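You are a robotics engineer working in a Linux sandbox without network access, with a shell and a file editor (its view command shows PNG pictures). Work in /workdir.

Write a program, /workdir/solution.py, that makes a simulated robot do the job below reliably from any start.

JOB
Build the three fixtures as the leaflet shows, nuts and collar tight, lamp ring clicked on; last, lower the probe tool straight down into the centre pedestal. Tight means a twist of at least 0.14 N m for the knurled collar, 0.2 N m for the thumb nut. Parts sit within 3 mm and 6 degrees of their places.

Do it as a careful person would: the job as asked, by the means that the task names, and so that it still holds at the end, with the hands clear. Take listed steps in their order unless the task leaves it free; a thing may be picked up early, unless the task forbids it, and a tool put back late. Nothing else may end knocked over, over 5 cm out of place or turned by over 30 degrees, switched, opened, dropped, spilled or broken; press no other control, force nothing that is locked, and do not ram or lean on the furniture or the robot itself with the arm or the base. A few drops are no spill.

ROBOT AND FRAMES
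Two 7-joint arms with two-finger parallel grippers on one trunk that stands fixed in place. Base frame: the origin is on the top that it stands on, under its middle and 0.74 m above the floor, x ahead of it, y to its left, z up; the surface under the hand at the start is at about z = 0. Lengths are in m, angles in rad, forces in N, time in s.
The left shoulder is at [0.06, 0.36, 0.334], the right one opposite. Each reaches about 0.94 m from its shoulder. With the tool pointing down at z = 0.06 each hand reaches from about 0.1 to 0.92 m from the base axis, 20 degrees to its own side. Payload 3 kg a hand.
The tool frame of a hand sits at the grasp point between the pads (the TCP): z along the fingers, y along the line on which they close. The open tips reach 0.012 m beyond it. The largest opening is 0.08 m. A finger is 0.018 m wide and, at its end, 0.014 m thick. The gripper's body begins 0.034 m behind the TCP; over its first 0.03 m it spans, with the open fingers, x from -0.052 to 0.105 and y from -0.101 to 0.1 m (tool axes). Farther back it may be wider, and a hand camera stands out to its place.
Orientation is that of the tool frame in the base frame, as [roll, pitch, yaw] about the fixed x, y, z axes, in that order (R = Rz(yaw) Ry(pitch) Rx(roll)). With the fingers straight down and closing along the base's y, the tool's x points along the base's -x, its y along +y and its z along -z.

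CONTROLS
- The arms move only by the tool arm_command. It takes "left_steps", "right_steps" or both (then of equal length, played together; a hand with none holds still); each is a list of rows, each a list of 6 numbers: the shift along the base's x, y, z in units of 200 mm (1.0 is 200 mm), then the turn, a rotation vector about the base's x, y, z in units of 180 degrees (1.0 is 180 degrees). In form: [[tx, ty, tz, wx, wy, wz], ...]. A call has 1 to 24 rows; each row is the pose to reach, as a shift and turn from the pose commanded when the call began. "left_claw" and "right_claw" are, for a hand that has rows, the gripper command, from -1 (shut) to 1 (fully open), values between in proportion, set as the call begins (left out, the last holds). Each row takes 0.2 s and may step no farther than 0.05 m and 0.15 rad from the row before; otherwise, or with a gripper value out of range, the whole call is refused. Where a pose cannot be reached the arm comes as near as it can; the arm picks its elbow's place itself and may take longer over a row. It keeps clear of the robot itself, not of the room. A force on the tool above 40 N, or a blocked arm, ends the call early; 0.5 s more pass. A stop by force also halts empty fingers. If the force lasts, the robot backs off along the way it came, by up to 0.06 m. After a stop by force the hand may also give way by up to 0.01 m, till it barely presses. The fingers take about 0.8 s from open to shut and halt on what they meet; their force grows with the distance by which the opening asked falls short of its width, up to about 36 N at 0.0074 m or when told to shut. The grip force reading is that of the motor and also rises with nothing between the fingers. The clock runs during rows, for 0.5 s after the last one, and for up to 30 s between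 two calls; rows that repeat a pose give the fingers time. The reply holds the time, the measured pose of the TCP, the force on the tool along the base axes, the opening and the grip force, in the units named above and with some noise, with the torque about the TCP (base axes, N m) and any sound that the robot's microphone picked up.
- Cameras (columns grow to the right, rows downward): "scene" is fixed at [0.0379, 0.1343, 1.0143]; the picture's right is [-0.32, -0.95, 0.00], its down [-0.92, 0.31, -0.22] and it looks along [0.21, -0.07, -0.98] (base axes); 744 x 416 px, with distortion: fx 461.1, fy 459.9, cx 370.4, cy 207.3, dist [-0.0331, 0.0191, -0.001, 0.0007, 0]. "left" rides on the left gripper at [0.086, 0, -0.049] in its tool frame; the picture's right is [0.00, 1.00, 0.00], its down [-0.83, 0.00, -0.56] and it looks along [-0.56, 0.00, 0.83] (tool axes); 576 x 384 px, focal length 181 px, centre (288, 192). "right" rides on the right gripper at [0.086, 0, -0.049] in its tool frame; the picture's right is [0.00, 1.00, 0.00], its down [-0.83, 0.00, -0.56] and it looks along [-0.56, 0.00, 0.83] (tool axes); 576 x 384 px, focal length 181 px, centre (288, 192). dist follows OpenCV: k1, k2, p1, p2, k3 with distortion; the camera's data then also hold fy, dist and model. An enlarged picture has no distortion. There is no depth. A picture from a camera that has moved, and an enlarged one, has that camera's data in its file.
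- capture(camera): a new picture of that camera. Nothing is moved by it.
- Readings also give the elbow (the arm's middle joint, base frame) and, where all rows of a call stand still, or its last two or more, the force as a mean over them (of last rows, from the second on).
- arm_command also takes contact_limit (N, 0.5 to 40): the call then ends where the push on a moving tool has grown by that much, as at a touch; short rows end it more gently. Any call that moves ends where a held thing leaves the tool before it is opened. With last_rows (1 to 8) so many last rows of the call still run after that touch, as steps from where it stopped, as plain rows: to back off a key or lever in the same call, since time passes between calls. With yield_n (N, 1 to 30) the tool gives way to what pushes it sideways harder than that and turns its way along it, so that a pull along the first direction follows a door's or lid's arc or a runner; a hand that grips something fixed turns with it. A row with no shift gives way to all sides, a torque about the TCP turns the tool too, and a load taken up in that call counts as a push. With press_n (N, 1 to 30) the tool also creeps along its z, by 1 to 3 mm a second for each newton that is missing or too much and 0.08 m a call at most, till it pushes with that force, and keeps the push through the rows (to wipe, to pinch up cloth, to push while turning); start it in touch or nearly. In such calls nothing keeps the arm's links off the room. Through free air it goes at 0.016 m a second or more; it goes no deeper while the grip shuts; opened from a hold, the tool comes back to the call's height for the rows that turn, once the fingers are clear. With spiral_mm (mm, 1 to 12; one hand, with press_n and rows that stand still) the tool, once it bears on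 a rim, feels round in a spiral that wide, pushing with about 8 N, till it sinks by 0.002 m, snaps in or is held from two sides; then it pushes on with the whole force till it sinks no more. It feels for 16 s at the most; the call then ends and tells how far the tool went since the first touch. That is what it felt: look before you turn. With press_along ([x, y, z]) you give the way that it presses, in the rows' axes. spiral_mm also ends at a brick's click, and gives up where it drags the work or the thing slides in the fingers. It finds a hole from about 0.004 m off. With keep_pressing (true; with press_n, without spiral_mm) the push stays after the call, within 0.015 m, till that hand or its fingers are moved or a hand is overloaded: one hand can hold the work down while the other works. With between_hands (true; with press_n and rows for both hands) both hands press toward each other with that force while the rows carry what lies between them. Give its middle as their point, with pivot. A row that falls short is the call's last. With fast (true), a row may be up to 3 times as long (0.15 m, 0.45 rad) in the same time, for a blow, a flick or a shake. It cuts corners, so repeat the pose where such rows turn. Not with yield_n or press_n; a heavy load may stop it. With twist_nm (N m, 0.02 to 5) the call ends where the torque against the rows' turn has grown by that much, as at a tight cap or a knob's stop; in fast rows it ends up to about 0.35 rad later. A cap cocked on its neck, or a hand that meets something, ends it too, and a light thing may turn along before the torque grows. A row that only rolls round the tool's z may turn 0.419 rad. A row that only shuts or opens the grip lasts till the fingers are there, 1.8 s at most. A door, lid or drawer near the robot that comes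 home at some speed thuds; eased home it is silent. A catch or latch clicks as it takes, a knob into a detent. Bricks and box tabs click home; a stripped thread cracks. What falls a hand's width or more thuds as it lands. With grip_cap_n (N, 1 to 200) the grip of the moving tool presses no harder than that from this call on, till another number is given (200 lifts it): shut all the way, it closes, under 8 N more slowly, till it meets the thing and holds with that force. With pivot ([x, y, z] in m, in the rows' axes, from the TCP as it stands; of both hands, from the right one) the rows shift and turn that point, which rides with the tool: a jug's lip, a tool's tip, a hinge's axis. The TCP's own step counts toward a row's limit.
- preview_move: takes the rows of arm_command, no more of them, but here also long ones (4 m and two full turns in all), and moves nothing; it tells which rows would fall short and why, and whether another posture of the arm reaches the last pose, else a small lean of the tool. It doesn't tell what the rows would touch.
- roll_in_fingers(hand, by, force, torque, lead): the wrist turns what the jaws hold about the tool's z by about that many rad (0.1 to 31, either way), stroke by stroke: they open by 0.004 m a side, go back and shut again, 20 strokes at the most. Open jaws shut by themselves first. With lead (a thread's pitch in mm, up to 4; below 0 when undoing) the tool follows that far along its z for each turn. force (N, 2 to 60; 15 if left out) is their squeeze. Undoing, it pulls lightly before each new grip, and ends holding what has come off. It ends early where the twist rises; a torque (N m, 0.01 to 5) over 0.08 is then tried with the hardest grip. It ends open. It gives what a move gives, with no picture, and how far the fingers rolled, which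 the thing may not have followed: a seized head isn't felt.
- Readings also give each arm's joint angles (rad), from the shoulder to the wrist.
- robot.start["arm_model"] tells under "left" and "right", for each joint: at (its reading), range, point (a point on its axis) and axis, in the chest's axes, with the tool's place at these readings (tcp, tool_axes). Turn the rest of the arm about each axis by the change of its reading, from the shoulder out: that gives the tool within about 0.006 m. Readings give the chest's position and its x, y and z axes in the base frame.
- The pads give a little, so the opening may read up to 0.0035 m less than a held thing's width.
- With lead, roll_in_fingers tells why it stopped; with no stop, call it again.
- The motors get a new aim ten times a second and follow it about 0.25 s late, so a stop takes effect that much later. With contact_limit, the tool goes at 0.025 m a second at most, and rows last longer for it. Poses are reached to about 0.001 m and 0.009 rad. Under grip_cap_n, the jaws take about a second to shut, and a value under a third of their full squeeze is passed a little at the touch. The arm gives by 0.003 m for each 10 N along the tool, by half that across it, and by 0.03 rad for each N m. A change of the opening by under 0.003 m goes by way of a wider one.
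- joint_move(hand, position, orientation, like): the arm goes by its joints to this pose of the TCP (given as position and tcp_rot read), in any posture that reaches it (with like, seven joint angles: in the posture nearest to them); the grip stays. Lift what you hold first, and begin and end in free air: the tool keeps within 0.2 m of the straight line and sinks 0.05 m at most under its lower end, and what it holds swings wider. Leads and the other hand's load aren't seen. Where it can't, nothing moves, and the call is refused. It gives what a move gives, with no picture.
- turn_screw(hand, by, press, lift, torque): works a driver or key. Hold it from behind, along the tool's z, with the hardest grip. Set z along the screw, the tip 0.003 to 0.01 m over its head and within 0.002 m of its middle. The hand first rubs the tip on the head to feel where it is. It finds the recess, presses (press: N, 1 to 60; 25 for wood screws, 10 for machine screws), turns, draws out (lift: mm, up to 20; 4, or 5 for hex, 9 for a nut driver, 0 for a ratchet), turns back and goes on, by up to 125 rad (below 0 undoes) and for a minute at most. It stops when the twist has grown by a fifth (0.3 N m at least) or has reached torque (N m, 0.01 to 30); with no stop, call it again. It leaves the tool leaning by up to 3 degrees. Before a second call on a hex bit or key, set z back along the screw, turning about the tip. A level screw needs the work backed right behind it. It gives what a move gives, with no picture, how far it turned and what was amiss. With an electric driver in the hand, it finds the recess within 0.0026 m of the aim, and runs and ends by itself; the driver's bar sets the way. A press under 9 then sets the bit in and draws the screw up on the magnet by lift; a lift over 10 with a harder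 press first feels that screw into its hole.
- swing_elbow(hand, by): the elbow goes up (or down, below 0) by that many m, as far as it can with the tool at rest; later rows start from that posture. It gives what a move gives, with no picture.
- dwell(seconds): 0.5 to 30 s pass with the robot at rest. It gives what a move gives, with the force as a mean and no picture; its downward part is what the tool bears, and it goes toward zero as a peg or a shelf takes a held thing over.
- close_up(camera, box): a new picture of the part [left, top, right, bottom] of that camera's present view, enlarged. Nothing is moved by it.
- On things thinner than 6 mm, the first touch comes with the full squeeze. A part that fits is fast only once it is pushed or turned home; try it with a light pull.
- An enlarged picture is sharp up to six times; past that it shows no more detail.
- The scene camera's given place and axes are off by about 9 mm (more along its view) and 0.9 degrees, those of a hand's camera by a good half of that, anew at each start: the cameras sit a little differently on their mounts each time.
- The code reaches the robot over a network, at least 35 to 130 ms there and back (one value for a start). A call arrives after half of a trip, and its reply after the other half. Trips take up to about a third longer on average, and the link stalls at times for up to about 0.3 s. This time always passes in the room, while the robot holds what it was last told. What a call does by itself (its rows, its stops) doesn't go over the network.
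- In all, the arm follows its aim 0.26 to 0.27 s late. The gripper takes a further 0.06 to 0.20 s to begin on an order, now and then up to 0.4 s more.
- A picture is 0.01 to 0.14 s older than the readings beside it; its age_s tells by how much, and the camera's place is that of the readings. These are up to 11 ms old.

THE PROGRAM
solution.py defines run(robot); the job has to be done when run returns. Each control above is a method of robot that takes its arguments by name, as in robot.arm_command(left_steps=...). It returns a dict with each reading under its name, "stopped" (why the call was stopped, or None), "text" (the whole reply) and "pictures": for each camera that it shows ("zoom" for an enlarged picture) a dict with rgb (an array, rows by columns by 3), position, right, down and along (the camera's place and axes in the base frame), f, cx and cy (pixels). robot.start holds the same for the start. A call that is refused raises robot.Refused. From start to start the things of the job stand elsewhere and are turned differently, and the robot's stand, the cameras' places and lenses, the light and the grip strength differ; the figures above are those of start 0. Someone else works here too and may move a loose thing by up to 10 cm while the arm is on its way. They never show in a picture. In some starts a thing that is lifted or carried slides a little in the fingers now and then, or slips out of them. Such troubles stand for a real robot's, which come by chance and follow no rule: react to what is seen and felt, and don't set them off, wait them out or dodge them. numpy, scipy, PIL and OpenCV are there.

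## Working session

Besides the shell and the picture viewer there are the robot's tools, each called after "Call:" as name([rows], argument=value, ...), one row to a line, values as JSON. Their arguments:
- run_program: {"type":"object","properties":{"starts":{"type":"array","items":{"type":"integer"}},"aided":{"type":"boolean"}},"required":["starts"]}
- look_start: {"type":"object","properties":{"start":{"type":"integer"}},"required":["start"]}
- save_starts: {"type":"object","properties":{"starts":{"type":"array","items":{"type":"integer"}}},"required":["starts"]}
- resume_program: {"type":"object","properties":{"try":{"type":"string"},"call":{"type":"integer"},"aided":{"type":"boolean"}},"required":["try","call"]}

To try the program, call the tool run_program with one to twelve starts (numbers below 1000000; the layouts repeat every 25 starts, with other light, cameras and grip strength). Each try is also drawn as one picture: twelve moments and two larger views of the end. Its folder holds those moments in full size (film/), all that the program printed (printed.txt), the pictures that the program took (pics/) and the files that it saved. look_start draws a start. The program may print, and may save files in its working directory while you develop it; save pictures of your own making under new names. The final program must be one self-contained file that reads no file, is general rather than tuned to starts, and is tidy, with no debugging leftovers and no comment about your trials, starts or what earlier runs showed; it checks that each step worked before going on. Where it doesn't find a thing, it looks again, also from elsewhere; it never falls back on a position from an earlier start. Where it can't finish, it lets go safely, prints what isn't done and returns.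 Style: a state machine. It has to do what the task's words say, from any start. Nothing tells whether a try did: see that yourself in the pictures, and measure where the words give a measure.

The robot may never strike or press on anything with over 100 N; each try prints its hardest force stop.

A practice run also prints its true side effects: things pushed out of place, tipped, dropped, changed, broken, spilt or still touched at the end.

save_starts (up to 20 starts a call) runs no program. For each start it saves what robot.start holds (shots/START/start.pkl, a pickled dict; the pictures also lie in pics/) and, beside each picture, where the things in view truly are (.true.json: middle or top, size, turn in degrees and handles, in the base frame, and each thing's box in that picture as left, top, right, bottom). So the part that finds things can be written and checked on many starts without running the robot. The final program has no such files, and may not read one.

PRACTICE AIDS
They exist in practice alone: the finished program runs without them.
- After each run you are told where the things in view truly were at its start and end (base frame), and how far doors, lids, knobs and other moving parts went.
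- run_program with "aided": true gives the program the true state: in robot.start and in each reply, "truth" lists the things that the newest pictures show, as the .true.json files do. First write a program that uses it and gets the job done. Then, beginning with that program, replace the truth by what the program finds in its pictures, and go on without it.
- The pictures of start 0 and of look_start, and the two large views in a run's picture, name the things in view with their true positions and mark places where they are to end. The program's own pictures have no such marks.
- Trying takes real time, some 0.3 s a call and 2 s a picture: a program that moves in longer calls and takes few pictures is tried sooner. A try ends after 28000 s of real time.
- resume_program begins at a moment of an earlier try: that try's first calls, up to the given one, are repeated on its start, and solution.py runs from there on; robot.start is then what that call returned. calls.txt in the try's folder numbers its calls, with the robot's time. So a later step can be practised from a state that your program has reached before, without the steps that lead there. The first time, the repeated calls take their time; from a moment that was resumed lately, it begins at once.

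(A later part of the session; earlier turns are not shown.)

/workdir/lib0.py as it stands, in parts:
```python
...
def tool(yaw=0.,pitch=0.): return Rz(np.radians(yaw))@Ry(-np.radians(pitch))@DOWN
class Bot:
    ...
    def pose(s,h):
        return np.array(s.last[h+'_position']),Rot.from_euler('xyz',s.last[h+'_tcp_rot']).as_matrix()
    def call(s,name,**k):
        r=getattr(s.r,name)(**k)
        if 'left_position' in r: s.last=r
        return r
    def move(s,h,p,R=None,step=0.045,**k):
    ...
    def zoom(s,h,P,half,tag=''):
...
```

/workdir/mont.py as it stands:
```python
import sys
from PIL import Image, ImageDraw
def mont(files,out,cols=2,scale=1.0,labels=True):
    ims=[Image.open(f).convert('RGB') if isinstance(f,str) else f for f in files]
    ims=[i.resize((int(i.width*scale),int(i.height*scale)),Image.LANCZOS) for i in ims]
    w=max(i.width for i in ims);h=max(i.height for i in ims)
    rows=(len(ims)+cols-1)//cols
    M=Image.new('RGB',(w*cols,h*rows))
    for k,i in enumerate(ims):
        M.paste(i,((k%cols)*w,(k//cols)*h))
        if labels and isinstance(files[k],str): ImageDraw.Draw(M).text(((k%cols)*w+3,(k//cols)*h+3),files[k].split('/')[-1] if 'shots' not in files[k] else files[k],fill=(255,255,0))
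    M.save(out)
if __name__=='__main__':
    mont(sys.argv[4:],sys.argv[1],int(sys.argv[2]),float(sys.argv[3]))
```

```bash
cd /workdir; cat > body.py <<'EOF'
def run(robot):
    b=Bot(robot); F=open('log.txt','w')
    def log(*a): print(*a,file=F,flush=True)
    def extra(r): return {k:v for k,v in r.items() if k not in robot.start and k!='truth'}
    def prev(h,p,R):
        p0,R0=b.pose(h); d=np.array(p)-p0; w=Rot.from_matrix(R@R0.T).as_rotvec()
        rows=[list(np.r_[d[:2],0]/0.2)+list(w/np.pi),list(d/0.2)+list(w/np.pi)]
        r=robot.preview_move(**{h+'_steps':rows}); return r
    b.move('right',[0.6835,-0.0407,0.36]); b.move('right',[0.40,-0.35,0.30])
    b.move('left',[0.40,0.3,0.2])
    r=prev('left',[0.4,0.3,0.02],tool(0)); log(r)
    r=prev('left',[0.2,0.3,0.02],tool(0)); log(r)
    for p in ([0.186,0.322],[0.254,0.384],[0.305,0.419],[0.23,0.25]):
        for yaw in (0,90,-90,150):
            log('L',p,yaw,prev('left',p+[0.014],tool(yaw))['text'])
    r=b.move('left',[0.25,0.33,0.08]); log(r['stopped'],extra(r),r['left_position'],r['left_joint angles'])
    r=b.call('arm_command',left_steps=[[0,0,0.1,0,0,0]]); log(r['stopped'],extra(r),r['left_position'])
    r=b.call('arm_command',left_steps=[[0.1,0,0,0,0,0]]); log(r['stopped'],extra(r),r['left_position'])
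    r=b.move('left',[0.45,0.40,0.2]); log(r['stopped'],extra(r),r['left_position'])
    r=b.move('left',[0.2,0.75,0.3],tool(60)); log(r['stopped'],extra(r),r['left_position'],r['left_joint angles'])
    b.move('right',[0.3,0.0,0.2],tool(45))
    for p in ([0.186,0.322],[0.254,0.384],[0.305,0.419],[0.179,0.384],[0.119,0.115],[0.144,0.238]):
        for yaw in (0,90):
            log('R',p,yaw,prev('right',p+[0.014],tool(yaw))['text'])
EOF
cat lib0.py body.py > solution.py
```

```text
(no output)
```

Call:
run_program(starts=[0], aided=true)

```text
start 0: the program ran to its end; ended at 20 s after 39 calls; force stops 0; side effects: none; picture: runs/006_start0/film.png
truly, at the start (base frame, m): rotary base middle [0.23, 0.202, 0.009], turned -80.0 degrees; steel plate middle [0.339, 0.216, 0.014], turned -91.0 degrees; chrome barrel middle [0.405, 0.288, 0.022], turned -90.0 degrees; blue ring middle [0.186, 0.322, 0.005], turned -59.0 degrees; brass core middle [0.405, 0.246, 0.02], turned -90.0 degrees; trial key tool middle [0.405, -0.325, 0.056], turned -90.0 degrees; pedestal block middle [0.22, -0.321, 0.02], turned -108.0 degrees; green cell middle [0.383, 0.415, 0.013], turned -109.0 degrees; spring contact middle [0.405, 0.204, 0.024], turned -90.0 degrees; pedestal barrel middle [0.405, 0.162, 0.035], turned -90.0 degrees; trial probe tool middle [0.405, -0.269, 0.047], turned -90.0 degrees; nest base middle [0.134, -0.187, 0.006], turned -132.0 degrees; reader housing middle [0.326, -0.348, 0.007], turned -85.0 degrees; trial stylus tool middle [0.405, -0.381, 0.047], turned -90.0 degrees; knurled collar middle [0.312, 0.304, 0.007], turned -84.0 degrees; lamp ring middle [0.323, 0.413, 0.005], turned -75.0 degrees
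truly, at the end (base frame, m): rotary base middle [0.23, 0.202, 0.009], turned -80.0 degrees; steel plate middle [0.339, 0.216, 0.014], turned -91.0 degrees; chrome barrel middle [0.405, 0.288, 0.022], turned -90.0 degrees; blue ring middle [0.186, 0.322, 0.005], turned -59.0 degrees; brass core middle [0.405, 0.246, 0.02], turned -90.0 degrees; trial key tool middle [0.405, -0.325, 0.056], turned -90.0 degrees; pedestal block middle [0.22, -0.321, 0.02], turned -108.0 degrees; green cell middle [0.383, 0.415, 0.013], turned -109.0 degrees; spring contact middle [0.405, 0.204, 0.024], turned -90.0 degrees; pedestal barrel middle [0.405, 0.162, 0.035], turned -90.0 degrees; nest base middle [0.134, -0.187, 0.006], turned -132.0 degrees; reader housing middle [0.326, -0.348, 0.007], turned -85.0 degrees; trial stylus tool middle [0.405, -0.381, 0.047], turned -90.0 degrees; knurled collar middle [0.312, 0.304, 0.007], turned -84.0 degrees; lamp ring middle [0.323, 0.413, 0.005], turned -75.0 degrees; thumb nut middle [0.491, 0.369, 0.009], turned -72.0 degrees
```

```bash
cd /workdir; d=$(ls -d runs/* | tail -1); cat $d/log.txt | cut -c1-700
```

```text
{'stopped': None, 'text': 'every row is in reach', 'every row is in reach': '', 'truth': [{'name': 'rotary base', 'centre': [0.23, 0.202, 0.009], 'size': [0.092, 0.052, 0.017], 'yaw': -80.0, 'tilt': 0, 'foot_top_z': [0.0, 0.017]}, {'name': 'steel plate', 'centre': [0.339, 0.216, 0.014], 'size': [0.044, 0.038, 0.005], 'yaw': -91.0, 'tilt': 0, 'foot_top_z': [0.011, 0.016]}, {'name': 'chrome barrel', 'centre': [0.405, 0.288, 0.022], 'size': [0.02, 0.02, 0.036], 'yaw': -90.0, 'tilt': 0, 'foot_top_z': [0.004, 0.04]}, {'name': 'blue ring', 'centre': [0.186, 0.322, 0.005], 'size': [0.03, 0.03, 0.009], 'yaw': -59.0, 'tilt': 0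, 'foot_top_z': [0.0, 0.009]}, {'name': 'brass core', 'centre': [0.405, 0.2
{'stopped': None, 'text': "left hand would fall short: row 1, 2 (row 1: the arm would meet the robot's body; short by 0.103 m and 0.0 rad; no clear posture reaches the last pose from here)", 'left hand would fall short': "row 1, 2 (row 1: the arm would meet the robot's body; short by 0.103 m and 0.0 rad; no clear posture reaches the last pose from here)", 'truth': [{'name': 'rotary base', 'centre': [0.23, 0.202, 0.009], 'size': [0.092, 0.052, 0.017], 'yaw': -80.0, 'tilt': 0, 'foot_top_z': [0.0, 0.017]}, {'name': 'steel plate', 'centre': [0.339, 0.216, 0.014], 'size': [0.044, 0.038, 0.005], 'yaw': -91.0, 'tilt': 0, 'foot_top_z': [0.011, 0.016]}, {'name': 'chrome barrel', 'centre': [0.405, 0.2
L [0.186, 0.322] 0 left hand would fall short: row 1, 2 (row 1: joint 4 at its end (1 is at the shoulder); short by 0.119 m and 0.0 rad; no clear posture reaches the last pose from here)
L [0.186, 0.322] 90 left hand would fall short: row 1, 2 (row 1: the arm would meet the robot's body; short by 0.119 m and 0.873 rad; no clear posture reaches the last pose from here)
L [0.186, 0.322] -90 left hand would fall short: row 1, 2 (row 1: the arm would meet the robot's body; short by 0.118 m and 0.873 rad; no clear posture reaches the last pose from here)
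L [0.186, 0.322] 150 left hand would fall short: row 1, 2 (row 1: the arm would meet the robot's body; short by 0.119 m and 1.449 rad; no clear posture reaches the last pose from here; it does with the tool turned by [0.262, 0.454, 0.0] rad about the base axes)
L [0.254, 0.384] 0 left hand would fall short: row 1, 2 (row 1: the arm would meet the robot's body; short by 0.074 m and 0.0 rad; no clear posture reaches the last pose from here; it does with the tool turned by [-0.192, 0.192, 0.0] rad about the base axes)
L [0.254, 0.384] 90 left hand would fall short: row 1, 2 (row 1: the arm would meet the robot's body; short by 0.074 m and 0.698 rad; no clear posture reaches the last pose from here; it does with the tool turned by [-0.192, 0.192, 0.0] rad about the base axes)
L [0.254, 0.384] -90 left hand would fall short: row 1, 2 (row 1: the arm would meet the robot's body; short by 0.072 m and 0.663 rad; no clear posture reaches the last pose from here; it does with the tool turned by [0.0, 0.262, 0.0] rad about the base axes)
L [0.254, 0.384] 150 left hand would fall short: row 1, 2 (row 1: the arm would meet the robot's body; short by 0.074 m and 1.152 rad; another posture of the arm reaches the last pose)
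L [0.305, 0.419] 0 left hand would fall short: row 1, 2 (row 1: the arm would meet the robot's body; short by 0.009 m and 0.0 rad; another posture of the arm reaches the last pose)
L [0.305, 0.419] 90 left hand would fall short: row 1, 2 (row 1: the arm would meet the robot's body; short by 0.018 m and 0.192 rad; another posture of the arm reaches the last pose)
L [0.305, 0.419] -90 left hand would fall short: row 1, 2 (row 1: the arm would meet the robot's body; short by 0.009 m and 0.087 rad; another posture of the arm reaches the last pose)
L [0.305, 0.419] 150 left hand would fall short: row 1, 2 (row 1: the arm would meet the robot's body; short by 0.02 m and 0.332 rad; another posture of the arm reaches the last pose)
L [0.23, 0.25] 0 left hand would fall short: row 1, 2 (row 1: joint 2, 4 at its end (1 is at the shoulder); short by 0.056 m and 0.0 rad; another posture of the arm reaches the last pose)
L [0.23, 0.25] 90 left hand would fall short: row 1, 2 (row 1: joint 2, 4 at its end (1 is at the shoulder); short by 0.055 m and 0.489 rad; another posture of the arm reaches the last pose)
L [0.23, 0.25] -90 left hand would fall short: row 1, 2 (row 1: joint 2, 4 at its end (1 is at the shoulder); short by 0.055 m and 0.489 rad; another posture of the arm reaches the last pose)
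L [0.23, 0.25] 150 left hand would fall short: row 1, 2 (row 1: joint 2, 4 at its end (1 is at the shoulder); short by 0.057 m and 0.838 rad; another posture of the arm reaches the last pose)
None {'left hand out of reach, approached as far as the arm can': "row 3 (row 3: the arm would meet the robot's body; short by 0.012 m and 0.0 rad)", "left joints allow a turn about the tool's z of": [2.967, -0.175]} [0.32, 0.3161, 0.1355] [-0.78, -1.143, 1.4, 3.032, 1.353, 1.162, -0.661]
None {"left joints allow a turn about the tool's z of": [2.967, -0.175]} [0.3193, 0.3163, 0.1559]
None {'left hand out of reach, approached as far as the arm can': "row 1 (row 1: the arm would meet the robot's body; short by 0.019 m and 0.0 rad)", "left joints allow a turn about the tool's z of": [2.967, 0.0]} [0.3206, 0.3167, 0.1557]
None {"left joints allow a turn about the tool's z of": [3.316, -2.967]} [0.4509, 0.4005, 0.1996]
None {"left joints allow a turn about the tool's z of": [3.316, -3.142]} [0.1986, 0.7499, 0.2992] [-2.265, -0.649, 0.967, 2.512, 0.59, 1.117, -0.646]
R [0.186, 0.322] 0 right hand would fall short: row 1, 2 (row 1: the arm would meet the other arm; short by 0.116 m and 0.262 rad; no clear posture reaches the last pose from here)
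R [0.186, 0.322] 90 right hand would fall short: row 1, 2 (row 1: the arm would meet the other arm; short by 0.116 m and 0.262 rad; no clear posture reaches the last pose from here)
R [0.254, 0.384] 0 right hand would fall short: row 1, 2 (row 1: the arm would meet the other arm; short by 0.098 m and 0.209 rad; no clear posture reaches the last pose from here; it does with the tool turned by [0.367, 0.367, 0.0] rad about the base axes)
R [0.254, 0.384] 90 right hand would fall short: row 1, 2 (row 1: the arm would meet the other arm; short by 0.098 m and 0.209 rad; no clear posture reaches the last pose from here; it does with the tool turned by [0.367, 0.367, 0.0] rad about the base axes)
R [0.305, 0.419] 0 right hand would fall short: row 1, 2 (row 1: the arm would meet the other arm; short by 0.093 m and 0.175 rad; no clear posture reaches the last pose from here; it does with the tool turned by [0.524, 0.0, 0.0] rad about the base axes)
R [0.305, 0.419] 90 right hand would fall short: row 1, 2 (row 1: the arm would meet the other arm; short by 0.082 m and 0.157 rad; no clear posture reaches the last pose from here; it does with the tool turned by [0.524, 0.0, 0.0] rad about the base axes)
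R [0.179, 0.384] 0 right hand would fall short: row 1, 2 (row 1: the arm would meet the other arm; short by 0.17 m and 0.332 rad; no clear posture reaches the last pose from here)
R [0.179, 0.384] 90 right hand would fall short: row 1, 2 (row 1: the arm would meet the other arm; short by 0.168 m and 0.332 rad; no clear posture reaches the last pose from here)
R [0.119, 0.115] 0 every row is in reach
R [0.119, 0.115] 90 every row is in reach
R [0.144, 0.238] 0 right hand would fall short: row 1, 2 (row 1: the arm would meet the other arm; short by 0.071 m and 0.192 rad; no clear posture reaches the last pose from here)
R [0.144, 0.238] 90 right hand would fall short: row 1, 2 (row 1: the arm would meet the other arm; short by 0.071 m and 0.209 rad; no clear posture reaches the last pose from here; it does with the tool turned by [0.0, 0.262, 0.0] rad about the base axes)
```

```bash
cd /workdir; cat > body.py <<'EOF'
def run(robot):
    b=Bot(robot); F=open('log.txt','w')
    def log(*a): print(*a,file=F,flush=True)
    def prev(h,p,R):
        p0,R0=b.pose(h); d=np.array(p)-p0; w=Rot.from_matrix(R@R0.T).as_rotvec()
        t=robot.preview_move(**{h+'_steps':[list(d/0.2)+list(w/np.pi)]})['text']
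        return 'D' if 'every row' in t else 'P' if 'another posture' in t else 'l' if 'it does with' in t else '.'
    b.move('right',[0.6835,-0.0407,0.36]); b.move('right',[0.40,-0.35,0.30])
    b.move('left',[0.42,0.36,0.2])
    RS=(0.12,0.14,0.16,0.18,0.20,0.23,0.26)
    t0=time.time()
    for yaw,lean in ((180,0),(180,10),(180,20),(140,0),(140,15),(90,0),(0,0),(0,-15),(0,-30)):
        log('own',yaw,lean,''.join(prev('left',[0.06+r,0.36,0.015],tool(yaw,lean)) for r in RS),round(time.time()-t0))
    for name,pos,yw in (('fwd-up',[0.3,0.45,0.65],0),('side',[0.06,0.85,0.35],90),('back',[-0.36,0.55,0.4],155)):
        if name=='side': b.move('left',[0.35,0.7,0.5],tool(45))
        if name=='back': b.move('left',[-0.2,0.75,0.4],tool(120))
        r=b.move('left',pos,tool(yw)); log(name,r['left_position'],r['left_joint angles'])
        if name=='fwd-up': b.move('right',[0.35,-0.05,0.12],tool(45))
        for ang in (-50,-20,10):
            a=np.radians(ang)
            for dy,lean in ((180,0),(180,20)):
                log(' other',ang,dy,lean,''.join(prev('right',[0.06+r*np.cos(a),0.36+r*np.sin(a),0.015],tool(ang+dy,lean)) for r in RS),round(time.time()-t0))
EOF
cat lib0.py body.py > solution.py
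```

```text
(no output)
```

Call:
run_program(starts=[0], aided=true)

```text
start 0: the program ran to its end; ended at 40 s after 198 calls; force stops 0; side effects: none; picture: runs/007_start0/film.png
truly, at the start (base frame, m): rotary base middle [0.23, 0.202, 0.009], turned -80.0 degrees; steel plate middle [0.339, 0.216, 0.014], turned -91.0 degrees; chrome barrel middle [0.405, 0.288, 0.022], turned -90.0 degrees; blue ring middle [0.186, 0.322, 0.005], turned -59.0 degrees; brass core middle [0.405, 0.246, 0.02], turned -90.0 degrees; trial key tool middle [0.405, -0.325, 0.056], turned -90.0 degrees; pedestal block middle [0.22, -0.321, 0.02], turned -108.0 degrees; green cell middle [0.383, 0.415, 0.013], turned -109.0 degrees; spring contact middle [0.405, 0.204, 0.024], turned -90.0 degrees; pedestal barrel middle [0.405, 0.162, 0.035], turned -90.0 degrees; trial probe tool middle [0.405, -0.269, 0.047], turned -90.0 degrees; nest base middle [0.134, -0.187, 0.006], turned -132.0 degrees; reader housing middle [0.326, -0.348, 0.007], turned -85.0 degrees; trial stylus tool middle [0.405, -0.381, 0.047], turned -90.0 degrees; knurled collar middle [0.312, 0.304, 0.007], turned -84.0 degrees; lamp ring middle [0.323, 0.413, 0.005], turned -75.0 degrees
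truly, at the end (base frame, m): rotary base middle [0.23, 0.202, 0.009], turned -80.0 degrees; steel plate middle [0.339, 0.216, 0.014], turned -91.0 degrees; chrome barrel middle [0.405, 0.288, 0.022], turned -90.0 degrees; blue ring middle [0.186, 0.322, 0.005], turned -59.0 degrees; brass core middle [0.405, 0.246, 0.02], turned -90.0 degrees; trial key tool middle [0.405, -0.325, 0.056], turned -90.0 degrees; pedestal block middle [0.22, -0.321, 0.02], turned -108.0 degrees; green cell middle [0.383, 0.415, 0.013], turned -109.0 degrees; spring contact middle [0.405, 0.204, 0.024], turned -90.0 degrees; pedestal barrel middle [0.405, 0.162, 0.035], turned -90.0 degrees; nest base middle [0.134, -0.187, 0.006], turned -132.0 degrees; knurled collar middle [0.312, 0.304, 0.007], turned -84.0 degrees; lamp ring middle [0.323, 0.413, 0.005], turned -75.0 degrees; thumb nut middle [0.491, 0.369, 0.009], turned -72.0 degrees; thumb nut middle [0.502, -0.333, 0.009], turned -53.0 degrees; leaflet middle [0.559, 0.032, 0.133], turned -99.0 degrees
```

```bash
cd /workdir; d=$(ls -d runs/* | tail -1); cat $d/log.txt | cut -c1-700
```

```text
own 180 0 .lPPDDD 4
own 180 10 llPDPPP 9
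own 180 20 lPPPPPP 13
own 140 0 .llPDDD 15
own 140 15 .lPDDDD 18
own 90 0 ...llDD 21
own 0 0 ...llDD 24
own 0 -15 .lllDDD 27
own 0 -30 llDDDDD 29
fwd-up [0.2998, 0.4501, 0.6505] [-0.075, -0.742, -0.127, 1.876, -0.093, 1.997, -0.208]
 other -50 180 0 .lDDDDD 36
 other -50 180 20 lDDDDDD 38
 other -20 180 0 .lDDDDD 41
 other -20 180 20 lDDDDDD 43
 other 10 180 0 .lDDDDl 46
 other 10 180 20 .DDlll. 49
side [0.0621, 0.8493, 0.3491] [-0.661, -0.295, -0.843, 2.236, -0.25, 1.108, 0.195]
 other -50 180 0 .lDDDDD 58
 other -50 180 20 lDDDDDD 60
 other -20 180 0 .lDDDDD 63
 other -20 180 20 lDDDDDD 65
 other 10 180 0 .lDDDDl 69
 other 10 180 20 .DDlll. 73
back [-0.3598, 0.5484, 0.4005] [-1.442, -0.709, -1.021, 2.187, -0.597, 1.41, 0.475]
 other -50 180 0 .lDDDDD 80
 other -50 180 20 lDDDDDD 82
 other -20 180 0 .lDDDDD 85
 other -20 180 20 lDDDDDD 87
 other 10 180 0 .lDDDDl 91
 other 10 180 20 .lllll. 97
```

```bash
cd /workdir; cat > body.py <<'EOF'
import re
def run(robot):
    b=Bot(robot); F=open('log.txt','w')
    def log(*a): print(*a,file=F,flush=True)
    def lim(h,a,R,z=0.014):
        p0,R0=b.pose(h); w=Rot.from_matrix(R@R0.T).as_rotvec()
        rows=[]
        for r in [0.24,0.18]+list(np.arange(0.165,0.089,-0.004)):
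            d=np.array([0.06+r*np.cos(a),0.36+r*np.sin(a),z])-p0
            rows.append((r,list(d/0.2)+list(w/np.pi)))
        t=robot.preview_move(**{h+'_steps':[x[1] for x in rows]})['text']
        m=re.search(r'\(row (\d+): (.*?); short by ([\d.]+)',t)
        if not m: return 'all'
        return '%.0f%s'%(1000*(rows[int(m[1])-1][0]+float(m[3])),'o' if 'other' in m[2] else 'b' if 'body' in m[2] else '?')
    b.move('right',[0.6835,-0.0407,0.36]); b.move('right',[0.40,-0.35,0.30])
    b.move('left',[0.33,0.10,0.2])
    for yaw,pos in ((90,[0.30,-0.17,0.22]),):
        b.move('right',pos,tool(yaw,56)); b.call('dwell',seconds=0.5); b.zoom('right',[0.30,0.10,0.25],0.09,'h')
        b.move('left',[0.33,0.10,0.2],tool(90)); b.call('dwell',seconds=0.5); b.zoom('right',[0.33,0.10,0.25],0.09,'h')
        b.call('arm_command',left_steps=[[0]*6]*4,left_claw=-0.5);b.zoom('right',[0.33,0.10,0.22],0.04,'h')
        b.move('left',[0.33,0.10,0.2],tool(-90)); b.call('dwell',seconds=0.5); b.zoom('right',[0.33,0.10,0.25],0.09,'h')
    pickle.dump(b.shots,open('shots.pkl','wb'))
    b.move('left',[0.35,0.6,0.4],tool(0)); b.move('left',[0.06,0.85,0.35],tool(90))
    b.move('right',[0.35,-0.05,0.12],tool(90))
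    b.call('arm_command',right_steps=[[0]*6]*4,right_claw=0)
    for ang in (-35,):
      a=np.radians(ang)
      for dy in (180,160,140,120,90,60,30,0,200,220):
        out=[]
        for lean in (0,10,20,30,40,50):
            ax=np.array([-np.sin(a),np.cos(a),0])
            R=Rot.from_rotvec(ax*np.radians(lean)).as_matrix()@tool(ang+dy)
            out.append(lim('right',a,R))
        log(ang,dy,out)
    for ang in (-70,-50,-20,0,15):
        a=np.radians(ang); out=[]
        for lean in (0,10,20,30):
            out.append(lim('right',a,tool(ang+180,lean)))
        log(ang,out)
EOF
cat lib0.py body.py > solution.py
```

```text
(no output)
```

Call:
run_program(starts=[0], aided=true)

```text
start 0: the program ran to its end; ended at 40 s after 98 calls; force stops 0; side effects: none; picture: runs/008_start0/film.png
truly, at the start (base frame, m): rotary base middle [0.23, 0.202, 0.009], turned -80.0 degrees; steel plate middle [0.339, 0.216, 0.014], turned -91.0 degrees; chrome barrel middle [0.405, 0.288, 0.022], turned -90.0 degrees; blue ring middle [0.186, 0.322, 0.005], turned -59.0 degrees; brass core middle [0.405, 0.246, 0.02], turned -90.0 degrees; trial key tool middle [0.405, -0.325, 0.056], turned -90.0 degrees; pedestal block middle [0.22, -0.321, 0.02], turned -108.0 degrees; green cell middle [0.383, 0.415, 0.013], turned -109.0 degrees; spring contact middle [0.405, 0.204, 0.024], turned -90.0 degrees; pedestal barrel middle [0.405, 0.162, 0.035], turned -90.0 degrees; trial probe tool middle [0.405, -0.269, 0.047], turned -90.0 degrees; nest base middle [0.134, -0.187, 0.006], turned -132.0 degrees; reader housing middle [0.326, -0.348, 0.007], turned -85.0 degrees; trial stylus tool middle [0.405, -0.381, 0.047], turned -90.0 degrees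; knurled collar middle [0.312, 0.304, 0.007], turned -84.0 degrees; lamp ring middle [0.323, 0.413, 0.005], turned -75.0 degrees
truly, at the end (base frame, m): rotary base middle [0.23, 0.202, 0.009], turned -80.0 degrees; steel plate middle [0.339, 0.216, 0.014], turned -91.0 degrees; chrome barrel middle [0.405, 0.288, 0.022], turned -90.0 degrees; blue ring middle [0.186, 0.322, 0.005], turned -59.0 degrees; brass core middle [0.405, 0.246, 0.02], turned -90.0 degrees; pedestal block middle [0.22, -0.321, 0.02], turned -108.0 degrees; green cell middle [0.383, 0.415, 0.013], turned -109.0 degrees; spring contact middle [0.405, 0.204, 0.024], turned -90.0 degrees; pedestal barrel middle [0.405, 0.162, 0.035], turned -90.0 degrees; nest base middle [0.134, -0.187, 0.006], turned -132.0 degrees; reader housing middle [0.326, -0.348, 0.007], turned -85.0 degrees; trial stylus tool middle [0.405, -0.381, 0.047], turned -90.0 degrees; knurled collar middle [0.312, 0.304, 0.007], turned -84.0 degrees; lamp ring middle [0.323, 0.413, 0.005], turned -75.0 degrees; thumb nut middle [0.491, 0.369, 0.009], turned -72.0 degrees; leaflet middle [0.559, 0.032, 0.133], turned -99.0 degrees
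```

```bash
cd /workdir; d=$(ls -d runs/* | tail -1); cat $d/log.txt | cut -c1-700; python3 - <<EOF
import glob,pickle
from mont import mont
from PIL import Image
S=pickle.load(open('$d/shots.pkl','rb'))
I=[Image.fromarray(s['pic']['rgb']).rotate(180) for s in S]
for s in S: print(s['pic']['position'],s['pic']['along'],s['pic']['f'],576-s['pic']['cx'],384-s['pic']['cy'])
mont(I,'v/a.png',2,1.5)
EOF
```

```text
-35 180 ['157b', '149b', '138b', '128o', '116b', '104b']
-35 160 ['159b', '151b', '140b', '129b', '117b', '109b']
-35 140 ['159b', '151b', '142b', '130b', '124b', '125b']
-35 120 ['194b', '182b', '172b', '158b', '145b', '135b']
-35 90 ['208b', '196b', '185b', '171b', '154b', '138b']
-35 60 ['191b', '181b', '170b', '156b', '142b', '134b']
-35 30 ['196b', '182b', '166b', '151b', '135b', '117b']
-35 0 ['214b', '201b', '188b', '166b', '147b', '129b']
-35 200 ['160o', '151o', '140b', '129b', '118b', '108b']
-35 220 ['172b', '152o', '138b', '127b', '123b', '124b']
-70 ['157b', '148b', '138b', '127b']
-50 ['157b', '149b', '139b', '128b']
-20 ['156o', '147b', '137b', '126b']
0 ['154o', '145b', '135b', '245?']
15 ['260?', '277?', '294?', '312?']
[ 0.2835 -0.3243  0.2511] [ 0.5109  0.766  -0.3903] 709.6 805.2 380.1
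[ 0.2833 -0.3243  0.2511] [ 0.5113  0.7657 -0.3903] 747.7 760.8 404.6
[ 0.2833 -0.3243  0.2511] [ 0.5113  0.7657 -0.3903] 1086.5 936.0 414.0
[ 0.2833 -0.3244  0.2511] [ 0.5112  0.7658 -0.3903] 747.7 760.8 404.6
```

View /workdir/v/a.png

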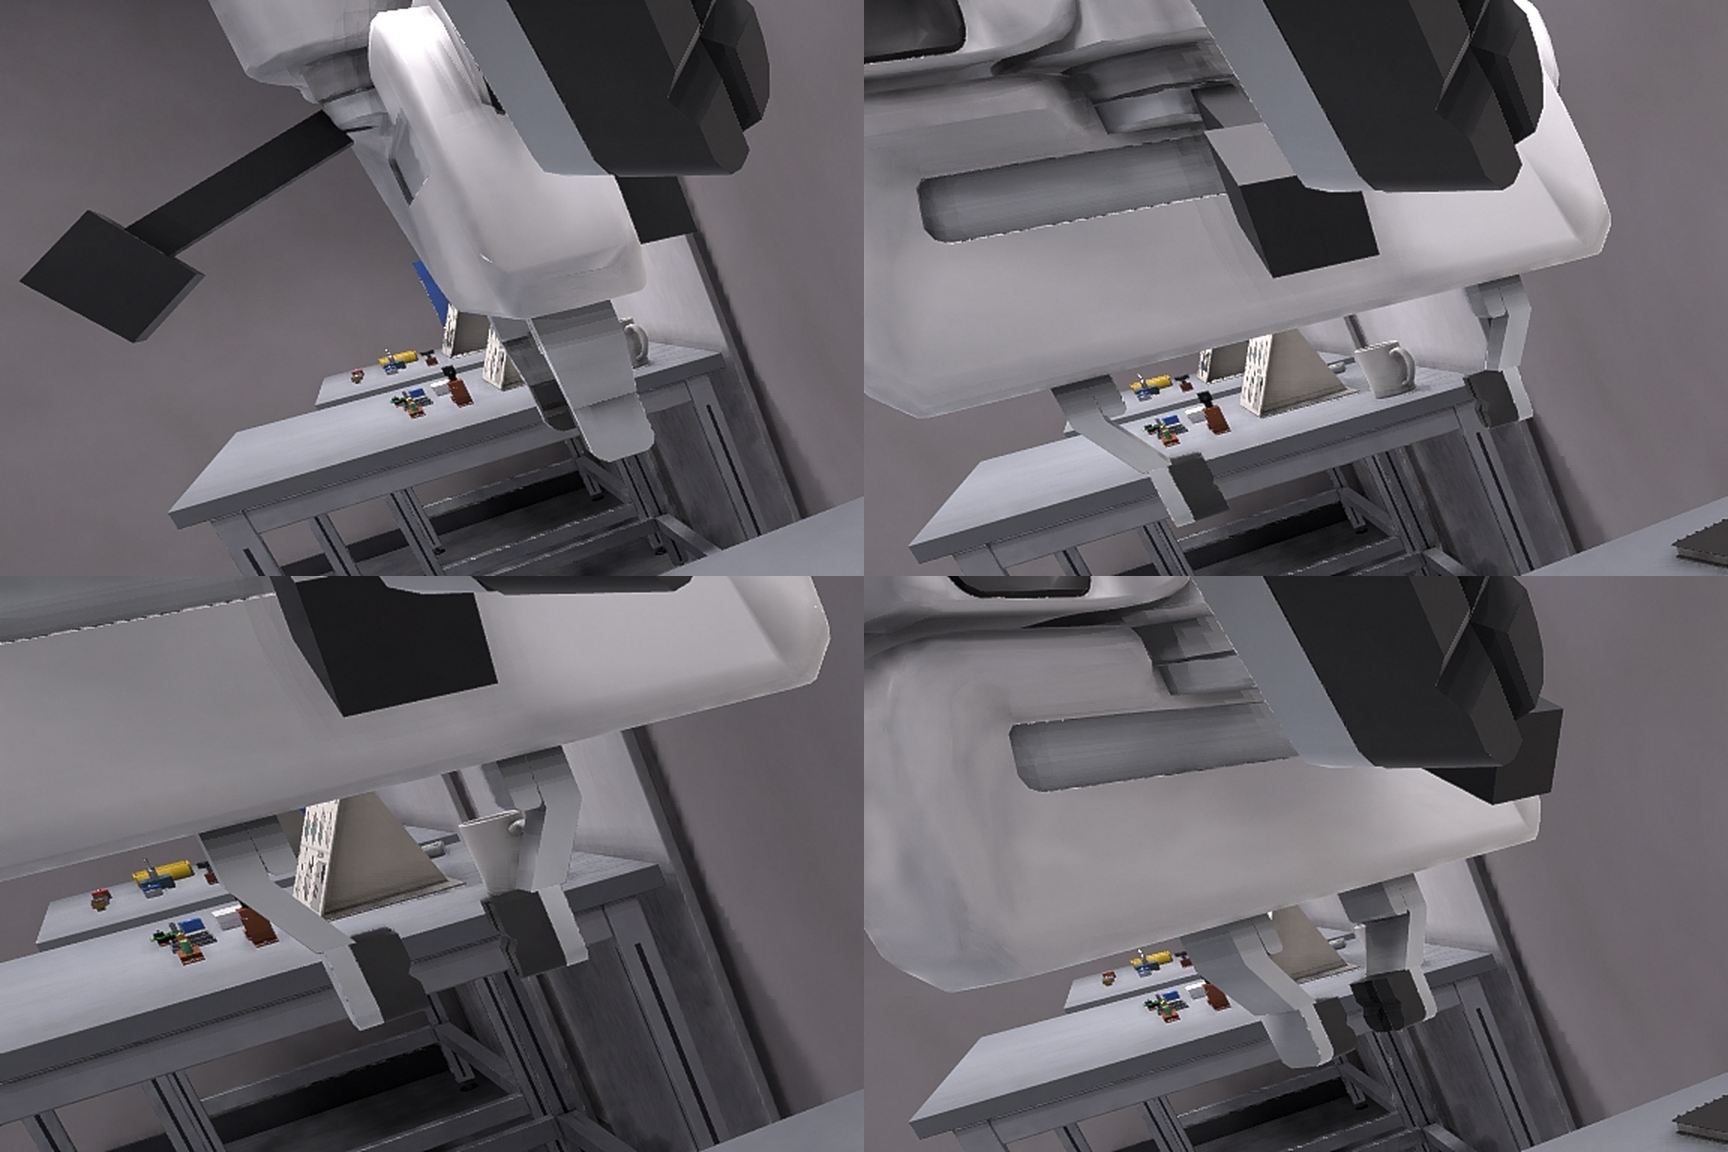

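```bash
cd /workdir
cat > vis0.py <<'EOF'
import numpy as np, cv2
from scipy.spatial.transform import Rotation as Rot
def rv(w): return Rot.from_rotvec(w).as_matrix()
def camCR(pic,m):
    C=np.array([pic['right'],pic['down'],pic['along']],float).T
    U,_,Vt=np.linalg.svd(C); C=U@Vt
    return np.array(pic['position'])+C@m[:3], C@rv(m[3:])
def proj(pic,m,P):
    c,C=camCR(pic,m); Q=(P-c)@C
    return np.stack([pic['cx']+pic['f']*Q[...,0]/Q[...,2],pic['cy']+pic['f']*Q[...,1]/Q[...,2]],-1),Q[...,2]
def ortho(pic,m,x0,x1,y0,y1,z,res):
    xs=np.arange(x1,x0,-res); ys=np.arange(y1,y0,-res)
    P=np.stack(np.broadcast_arrays(xs[:,None],ys[None,:],z),-1)
    uv,d=proj(pic,m,P); uv[d<0]=-10
    uv=(uv-0.5).astype(np.float32)
    return cv2.remap(pic['rgb'],uv[...,0],uv[...,1],cv2.INTER_CUBIC)
def grid(im,x1,y1,res,step=0.01):
    im=im.copy();H,W=im.shape[:2]
    for k in range(int((x1-H*res)/step),int(x1/step)+1):
        r=int(round((x1-k*step)/res))
        if 0<=r<H: im[r,::4]=(0,255,0); cv2.putText(im,'%d'%round(k*step*1000),(0,r),0,0.4,(255,255,0))
    for k in range(int(np.floor((y1-W*res)/step)),int(np.floor(y1/step))+1):
        c=int(round((y1-k*step)/res))
        if 0<=c<W: im[::4,c]=(0,255,0); cv2.putText(im,'%d'%round(k*step*1000),(c,12),0,0.4,(255,255,0))
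    return im
EOF
python3 - <<'EOF'
import pickle
from vis0 import *
from PIL import Image
S=pickle.load(open('runs/005_start0/shots.pkl','rb'))
Z=[s for s in S if s['tag']=='platez' and s['hand']=='right']
m=np.zeros(6); res=0.00022
o=np.zeros((682,1910,3),np.uint8)
for s in Z[3:6]:
    a=ortho(s['pic'],m,0.25,0.40,-0.27,0.15,0.010,res); k=a.sum(-1)>0; o[k]=a[k]
Image.fromarray(grid(o,0.40,0.15,res)).save('v/a.png')
EOF
```

```text
(no output)
```

View /workdir/v/a.png

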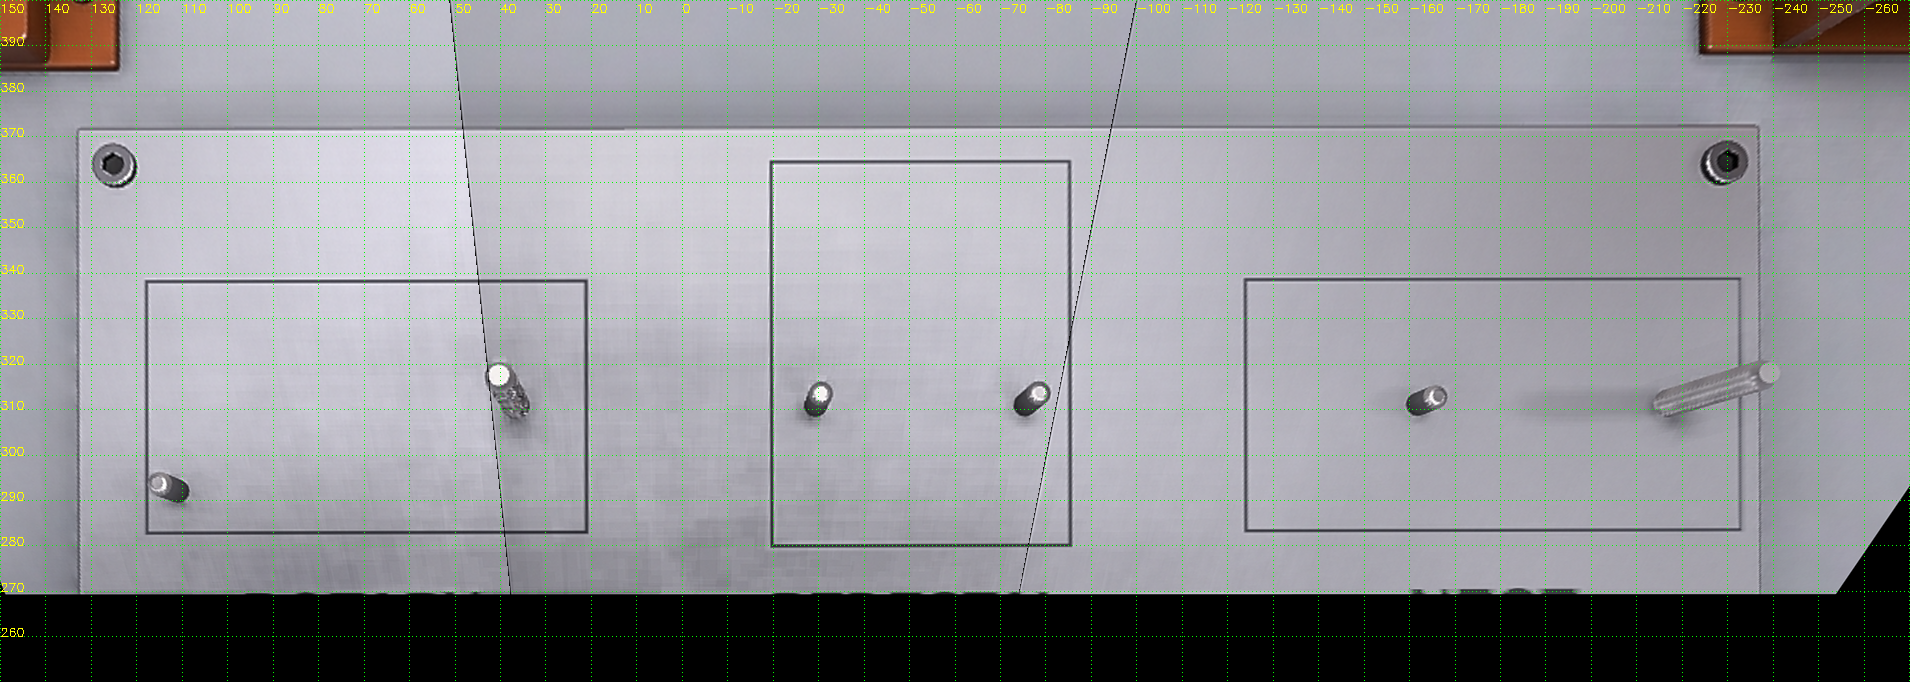

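```bash
cd /workdir; cat > cal0.py <<'EOF'
import pickle
from vis0 import *
from scipy.optimize import least_squares
from scipy.ndimage import map_coordinates, gaussian_filter
np.set_printoptions(precision=3,suppress=True,linewidth=200)
S=pickle.load(open('runs/005_start0/shots.pkl','rb'))
Z=[s for s in S if s['tag']=='platez']
rect0=np.array([[283,338.3,21,117.5],[280,364.5,-85.3,-19.7],[283.5,338.7,-232.7,-124]])/1000
def pts(rect,z,yaw):
    P=[];T=[]
    for x0,x1,y0,y1 in rect:
        t=np.linspace(0.06,0.94,24)
        for a,b in (((x0,y0),(x1,y0)),((x0,y1),(x1,y1)),((x0,y0),(x0,y1)),((x1,y0),(x1,y1))):
            a=np.array(a+(z,));b=np.array(b+(z,)); P.append(a+t[:,None]*(b-a)); T.append(np.tile((b-a)/np.linalg.norm(b-a),(24,1)))
    R=rv([0,0,yaw]);o=np.array([0.31,-0.05,0])
    return (np.vstack(P)-o)@R.T+o,np.vstack(T)@R.T
for s in Z:
    s['g']=gaussian_filter(np.log(s['pic']['rgb'].astype(np.float32).mean(-1)+10),1.0)
def measure(s,m,P,T,wmm):
    uv,d=proj(s['pic'],m,P); t=proj(s['pic'],m,P+T*1e-3)[0]-uv; t/=np.linalg.norm(t,axis=1)[:,None]; n=t[:,::-1]*[1,-1]
    w=int(wmm*1e-3*s['pic']['f']/np.median(d))+5
    k=np.arange(-w,w+.01,0.5)
    q=uv[:,None]+k[None,:,None]*n[:,None]-0.5
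    ok=(q.min(1)>1).all(1)&(q.max(1)<[574,382]).all(1)&(d>0)
    v=sum(map_coordinates(s['g'],[(q+j*t[:,None])[...,1],(q+j*t[:,None])[...,0]],order=1) for j in(-2,0,2))/3
    r=np.minimum(v[:,:-12],v[:,12:])-v[:,6:-6]; r2=(v[:,:-12]+v[:,12:])/2-v[:,6:-6]
    i=np.clip(r.argmax(1),2,r.shape[1]-3); a=np.arange(len(P))
    ok&=r[a,i]>0.08
    y0,y1,y2=r2[a,i-2],r2[a,i],r2[a,i+2]
    off=k[6:-6][i]+np.clip((y0-y2)/(2*(y0-2*y1+y2)-1e-9),-1,1)
    return ok,uv+n*off[:,None],n
x=np.r_[np.zeros(12),rect0.ravel(),0.010,0]
for wmm in (8,5,3,1.5,1,1):
    P,T=pts(x[12:24].reshape(3,4),x[24],x[25])
    M=[measure(s,x[:6] if s['hand']=='left' else x[6:12],P,T,wmm) for s in Z]
    def res(x,split=False):
        P,T=pts(x[12:24].reshape(3,4),x[24],x[25]); out=[]
        for s,(ok,q,n) in zip(Z,M):
            uv,d=proj(s['pic'],x[:6] if s['hand']=='left' else x[6:12],P)
            out.append((((uv-q)*n).sum(1)*d/s['pic']['f']*1000)[ok])
        return out if split else np.concatenate(out)
    x=least_squares(res,x,loss='cauchy',f_scale=wmm/6,x_scale=0.001).x
    r=res(x); print(wmm,len(r),np.median(abs(r)),np.sqrt(np.mean(np.clip(r,-.6,.6)**2)))
print(x[:6]*1000,x[6:12]*1000); print(x[12:24].reshape(3,4)*1000,x[24:]*1000)
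print([ (len(r),round(float(np.median(abs(r))),2)) for r in res(x,True) if len(r)])
pickle.dump({'left':x[:6],'right':x[6:12]},open('mount0.pkl','wb'))
EOF
python3 cal0.py
```

```text
8 4160 0.13491850327776023 0.21976282388001503
5 4223 0.12585343788246955 0.20384352149742863
3 4280 0.1135687645892877 0.20310693514006936
1.5 4313 0.09153886005922678 0.20252061194103485
1 4318 0.08406023828689313 0.20417375613610317
1 4317 0.08369052864631603 0.20454489276575225
[-5.364 -2.075  5.252 -1.424  2.297  6.578] [ 0.953 -1.52   6.391 -0.16  -2.009 -0.002]
[[ 284.319  337.74    20.971  114.262]
 [ 281.35   362.997  -81.949  -18.439]
 [ 284.317  337.786 -224.888 -119.372]] [11.697  1.893]
[(106, 0.01), (134, 0.04), (134, 0.04), (133, 0.13), (168, 0.15), (94, 0.09), (101, 0.16), (143, 0.75), (89, 0.79), (109, 0.11), (111, 0.12), (49, 0.1), (95, 0.13), (128, 0.15), (148, 0.12), (131, 0.14), (165, 0.05), (77, 0.04), (99, 0.11), (133, 0.1), (95, 0.06), (130, 0.05), (167, 0.07), (103, 0.07), (98, 0.24), (125, 0.07), (142, 0.05), (101, 0.02), (149, 0.04), (110, 0.05), (120, 0.23), (146, 0.16), (101, 0.11), (128, 0.09), (164, 0.08), (91, 0.12)]
```

```bash
cd /workdir; cat >> cal0.py <<'EOF'
P,T=pts(x[12:24].reshape(3,4),x[24],x[25])
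for k in range(0,len(Z),3):
    def r2(d):
        out=[]
        for s in Z[k:k+3]:
            m=x[:6] if s['hand']=='left' else x[6:12]
            ok,q,n=s['M']
            o=np.array([0.31,-0.05,0.012])
            uv,dd=proj(s['pic'],m,(P-o)@rv([0,0,d[3]]).T+o+d[:3])
            out.append((((uv-q)*n).sum(1)*dd/s['pic']['f']*1000)[ok])
        return np.concatenate(out)
    for s in Z[k:k+3]: s['M']=measure(s,x[:6] if s['hand']=='left' else x[6:12],P,T,2)
    f=least_squares(r2,np.zeros(4),loss='cauchy',f_scale=0.2,x_scale=0.001)
    print(Z[k]['hand'],Z[k]['p'],f.x*1000,np.median(abs(f.fun)).round(3),[ (np.array(s['pic']['position'])*1000-np.array(Z[k]['pic']['position'])*1000).round(1).tolist() for s in Z[k+1:k+3]],[Rot.from_matrix(camCR(s['pic'],np.zeros(6))[1]@camCR(Z[k]['pic'],np.zeros(6))[1].T).magnitude().round(4).item() for s in Z[k+1:k+3]])
EOF
python3 cal0.py | tail -12
```

```text
8 4160 0.13491850327776023 0.21976282388001503
5 4223 0.12585343788246955 0.20384352149742863
3 4280 0.1135687645892877 0.20310693514006936
1.5 4313 0.09153886005922678 0.20252061194103485
1 4318 0.08406023828689313 0.20417375613610317
1 4317 0.08369052864631603 0.20454489276575225
[-5.364 -2.075  5.252 -1.424  2.297  6.578] [ 0.953 -1.52   6.391 -0.16  -2.009 -0.002]
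[[ 284.319  337.74    20.971  114.262]
 [ 281.35   362.997  -81.949  -18.439]
 [ 284.317  337.786 -224.888 -119.372]] [11.697  1.893]
[(106, 0.01), (134, 0.04), (134, 0.04), (133, 0.13), (168, 0.15), (94, 0.09), (101, 0.16), (143, 0.75), (89, 0.79), (109, 0.11), (111, 0.12), (49, 0.1), (95, 0.13), (128, 0.15), (148, 0.12), (131, 0.14), (165, 0.05), (77, 0.04), (99, 0.11), (133, 0.1), (95, 0.06), (130, 0.05), (167, 0.07), (103, 0.07), (98, 0.24), (125, 0.07), (142, 0.05), (101, 0.02), (149, 0.04), (110, 0.05), (120, 0.23), (146, 0.16), (101, 0.11), (128, 0.09), (164, 0.08), (91, 0.12)]Traceback (most recent call last):
  File "/workdir/cal0.py", line 60, in <module>
    print(Z[k]['hand'],Z[k]['p'],f.x*1000,np.median(abs(f.fun)).round(3),[ (np.array(s['pic']['position'])*1000-np.array(Z[k]['pic']['position'])*1000).round(1).tolist() for s in Z[k+1:k+3]],[Rot.from_matrix(camCR(s['pic'],np.zeros(6))[1]@camCR(Z[k]['pic'],np.zeros(6))[1].T).magnitude().round(4).item() for s in Z[k+1:k+3]])
                                                                                                                                                                                                ^^^^^^^^^^^^^^^^^^^^^^^^^^^^^^^^^^^^^^^^^^^^^^^^^^^^^^^^^^^^^^^^^^^^^^^^^^^^^^^^^^^^^^^^^^^^^^^^^^^^^
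AttributeError: 'float' object has no attribute 'round'
```

```bash
cd /workdir; sed -i 's/.magnitude().round(4).item()/.magnitude().__round__(4)/' cal0.py; python3 cal0.py | tail -12
```

```text
left [0.4   0.051 0.12 ] [ 0.022 -0.003  0.059  0.321] 0.014 [[0.0, 0.0, 0.0], [0.0, 0.0, 0.0]] [0.0, 0.0]
left [0.33 0.   0.2 ] [ 0.035  0.152 -0.36   0.26 ] 0.019 [[0.0, 0.0, 0.0], [0.0, 0.0, 0.0]] [0.0, 0.0001]
left [0.329 0.05  0.14 ] [-0.79  -0.173 -0.112 -0.162] 0.028 [[0.0, -0.1, 0.0], [0.0, 0.0, 0.0]] [0.0, 0.0001]
left [0.301 0.149 0.14 ] [-0.195  0.21   0.407  0.596] 0.042 [[0.0, 0.0, 0.0], [0.0, 0.0, 0.0]] [0.0001, 0.0001]
left [0.33 0.05 0.14] [-0.011  0.644 -0.33   0.055] 0.015 [[0.0, 0.0, 0.0], [0.0, 0.0, 0.0]] [0.0, 0.0]
left [0.26  0.001 0.14 ] [ 0.216 -0.137 -0.286  0.846] 0.022 [[0.0, 0.0, 0.0], [0.0, 0.0, 0.0]] [0.0, 0.0001]
right [ 0.4   -0.05   0.121] [ 0.036 -0.089 -0.025 -0.791] 0.017 [[0.0, 0.0, 0.0], [0.0, 0.0, 0.0]] [0.0001, 0.0001]
right [ 0.331 -0.     0.198] [-0.049 -0.041  0.096 -0.697] 0.017 [[0.0, 0.0, 0.0], [0.0, 0.0, 0.0]] [0.0, 0.0]
right [ 0.329 -0.049  0.141] [ 0.203 -0.031  0.139 -1.346] 0.021 [[0.0, 0.0, 0.0], [-0.1, 0.0, 0.0]] [0.0001, 0.0001]
right [ 0.301 -0.151  0.14 ] [-0.054 -0.037  0.018 -0.469] 0.019 [[0.0, 0.0, 0.0], [0.0, 0.0, 0.0]] [0.0001, 0.0001]
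right [ 0.329 -0.051  0.14 ] [ 0.134  0.31   0.19  -0.388] 0.012 [[0.0, 0.0, 0.0], [0.0, 0.0, 0.0]] [0.0, 0.0]
right [0.26  0.    0.141] [ 0.077  0.108 -0.022 -0.182] 0.019 [[0.0, 0.0, 0.0], [0.0, 0.0, 0.0]] [0.0001, 0.0001]
```

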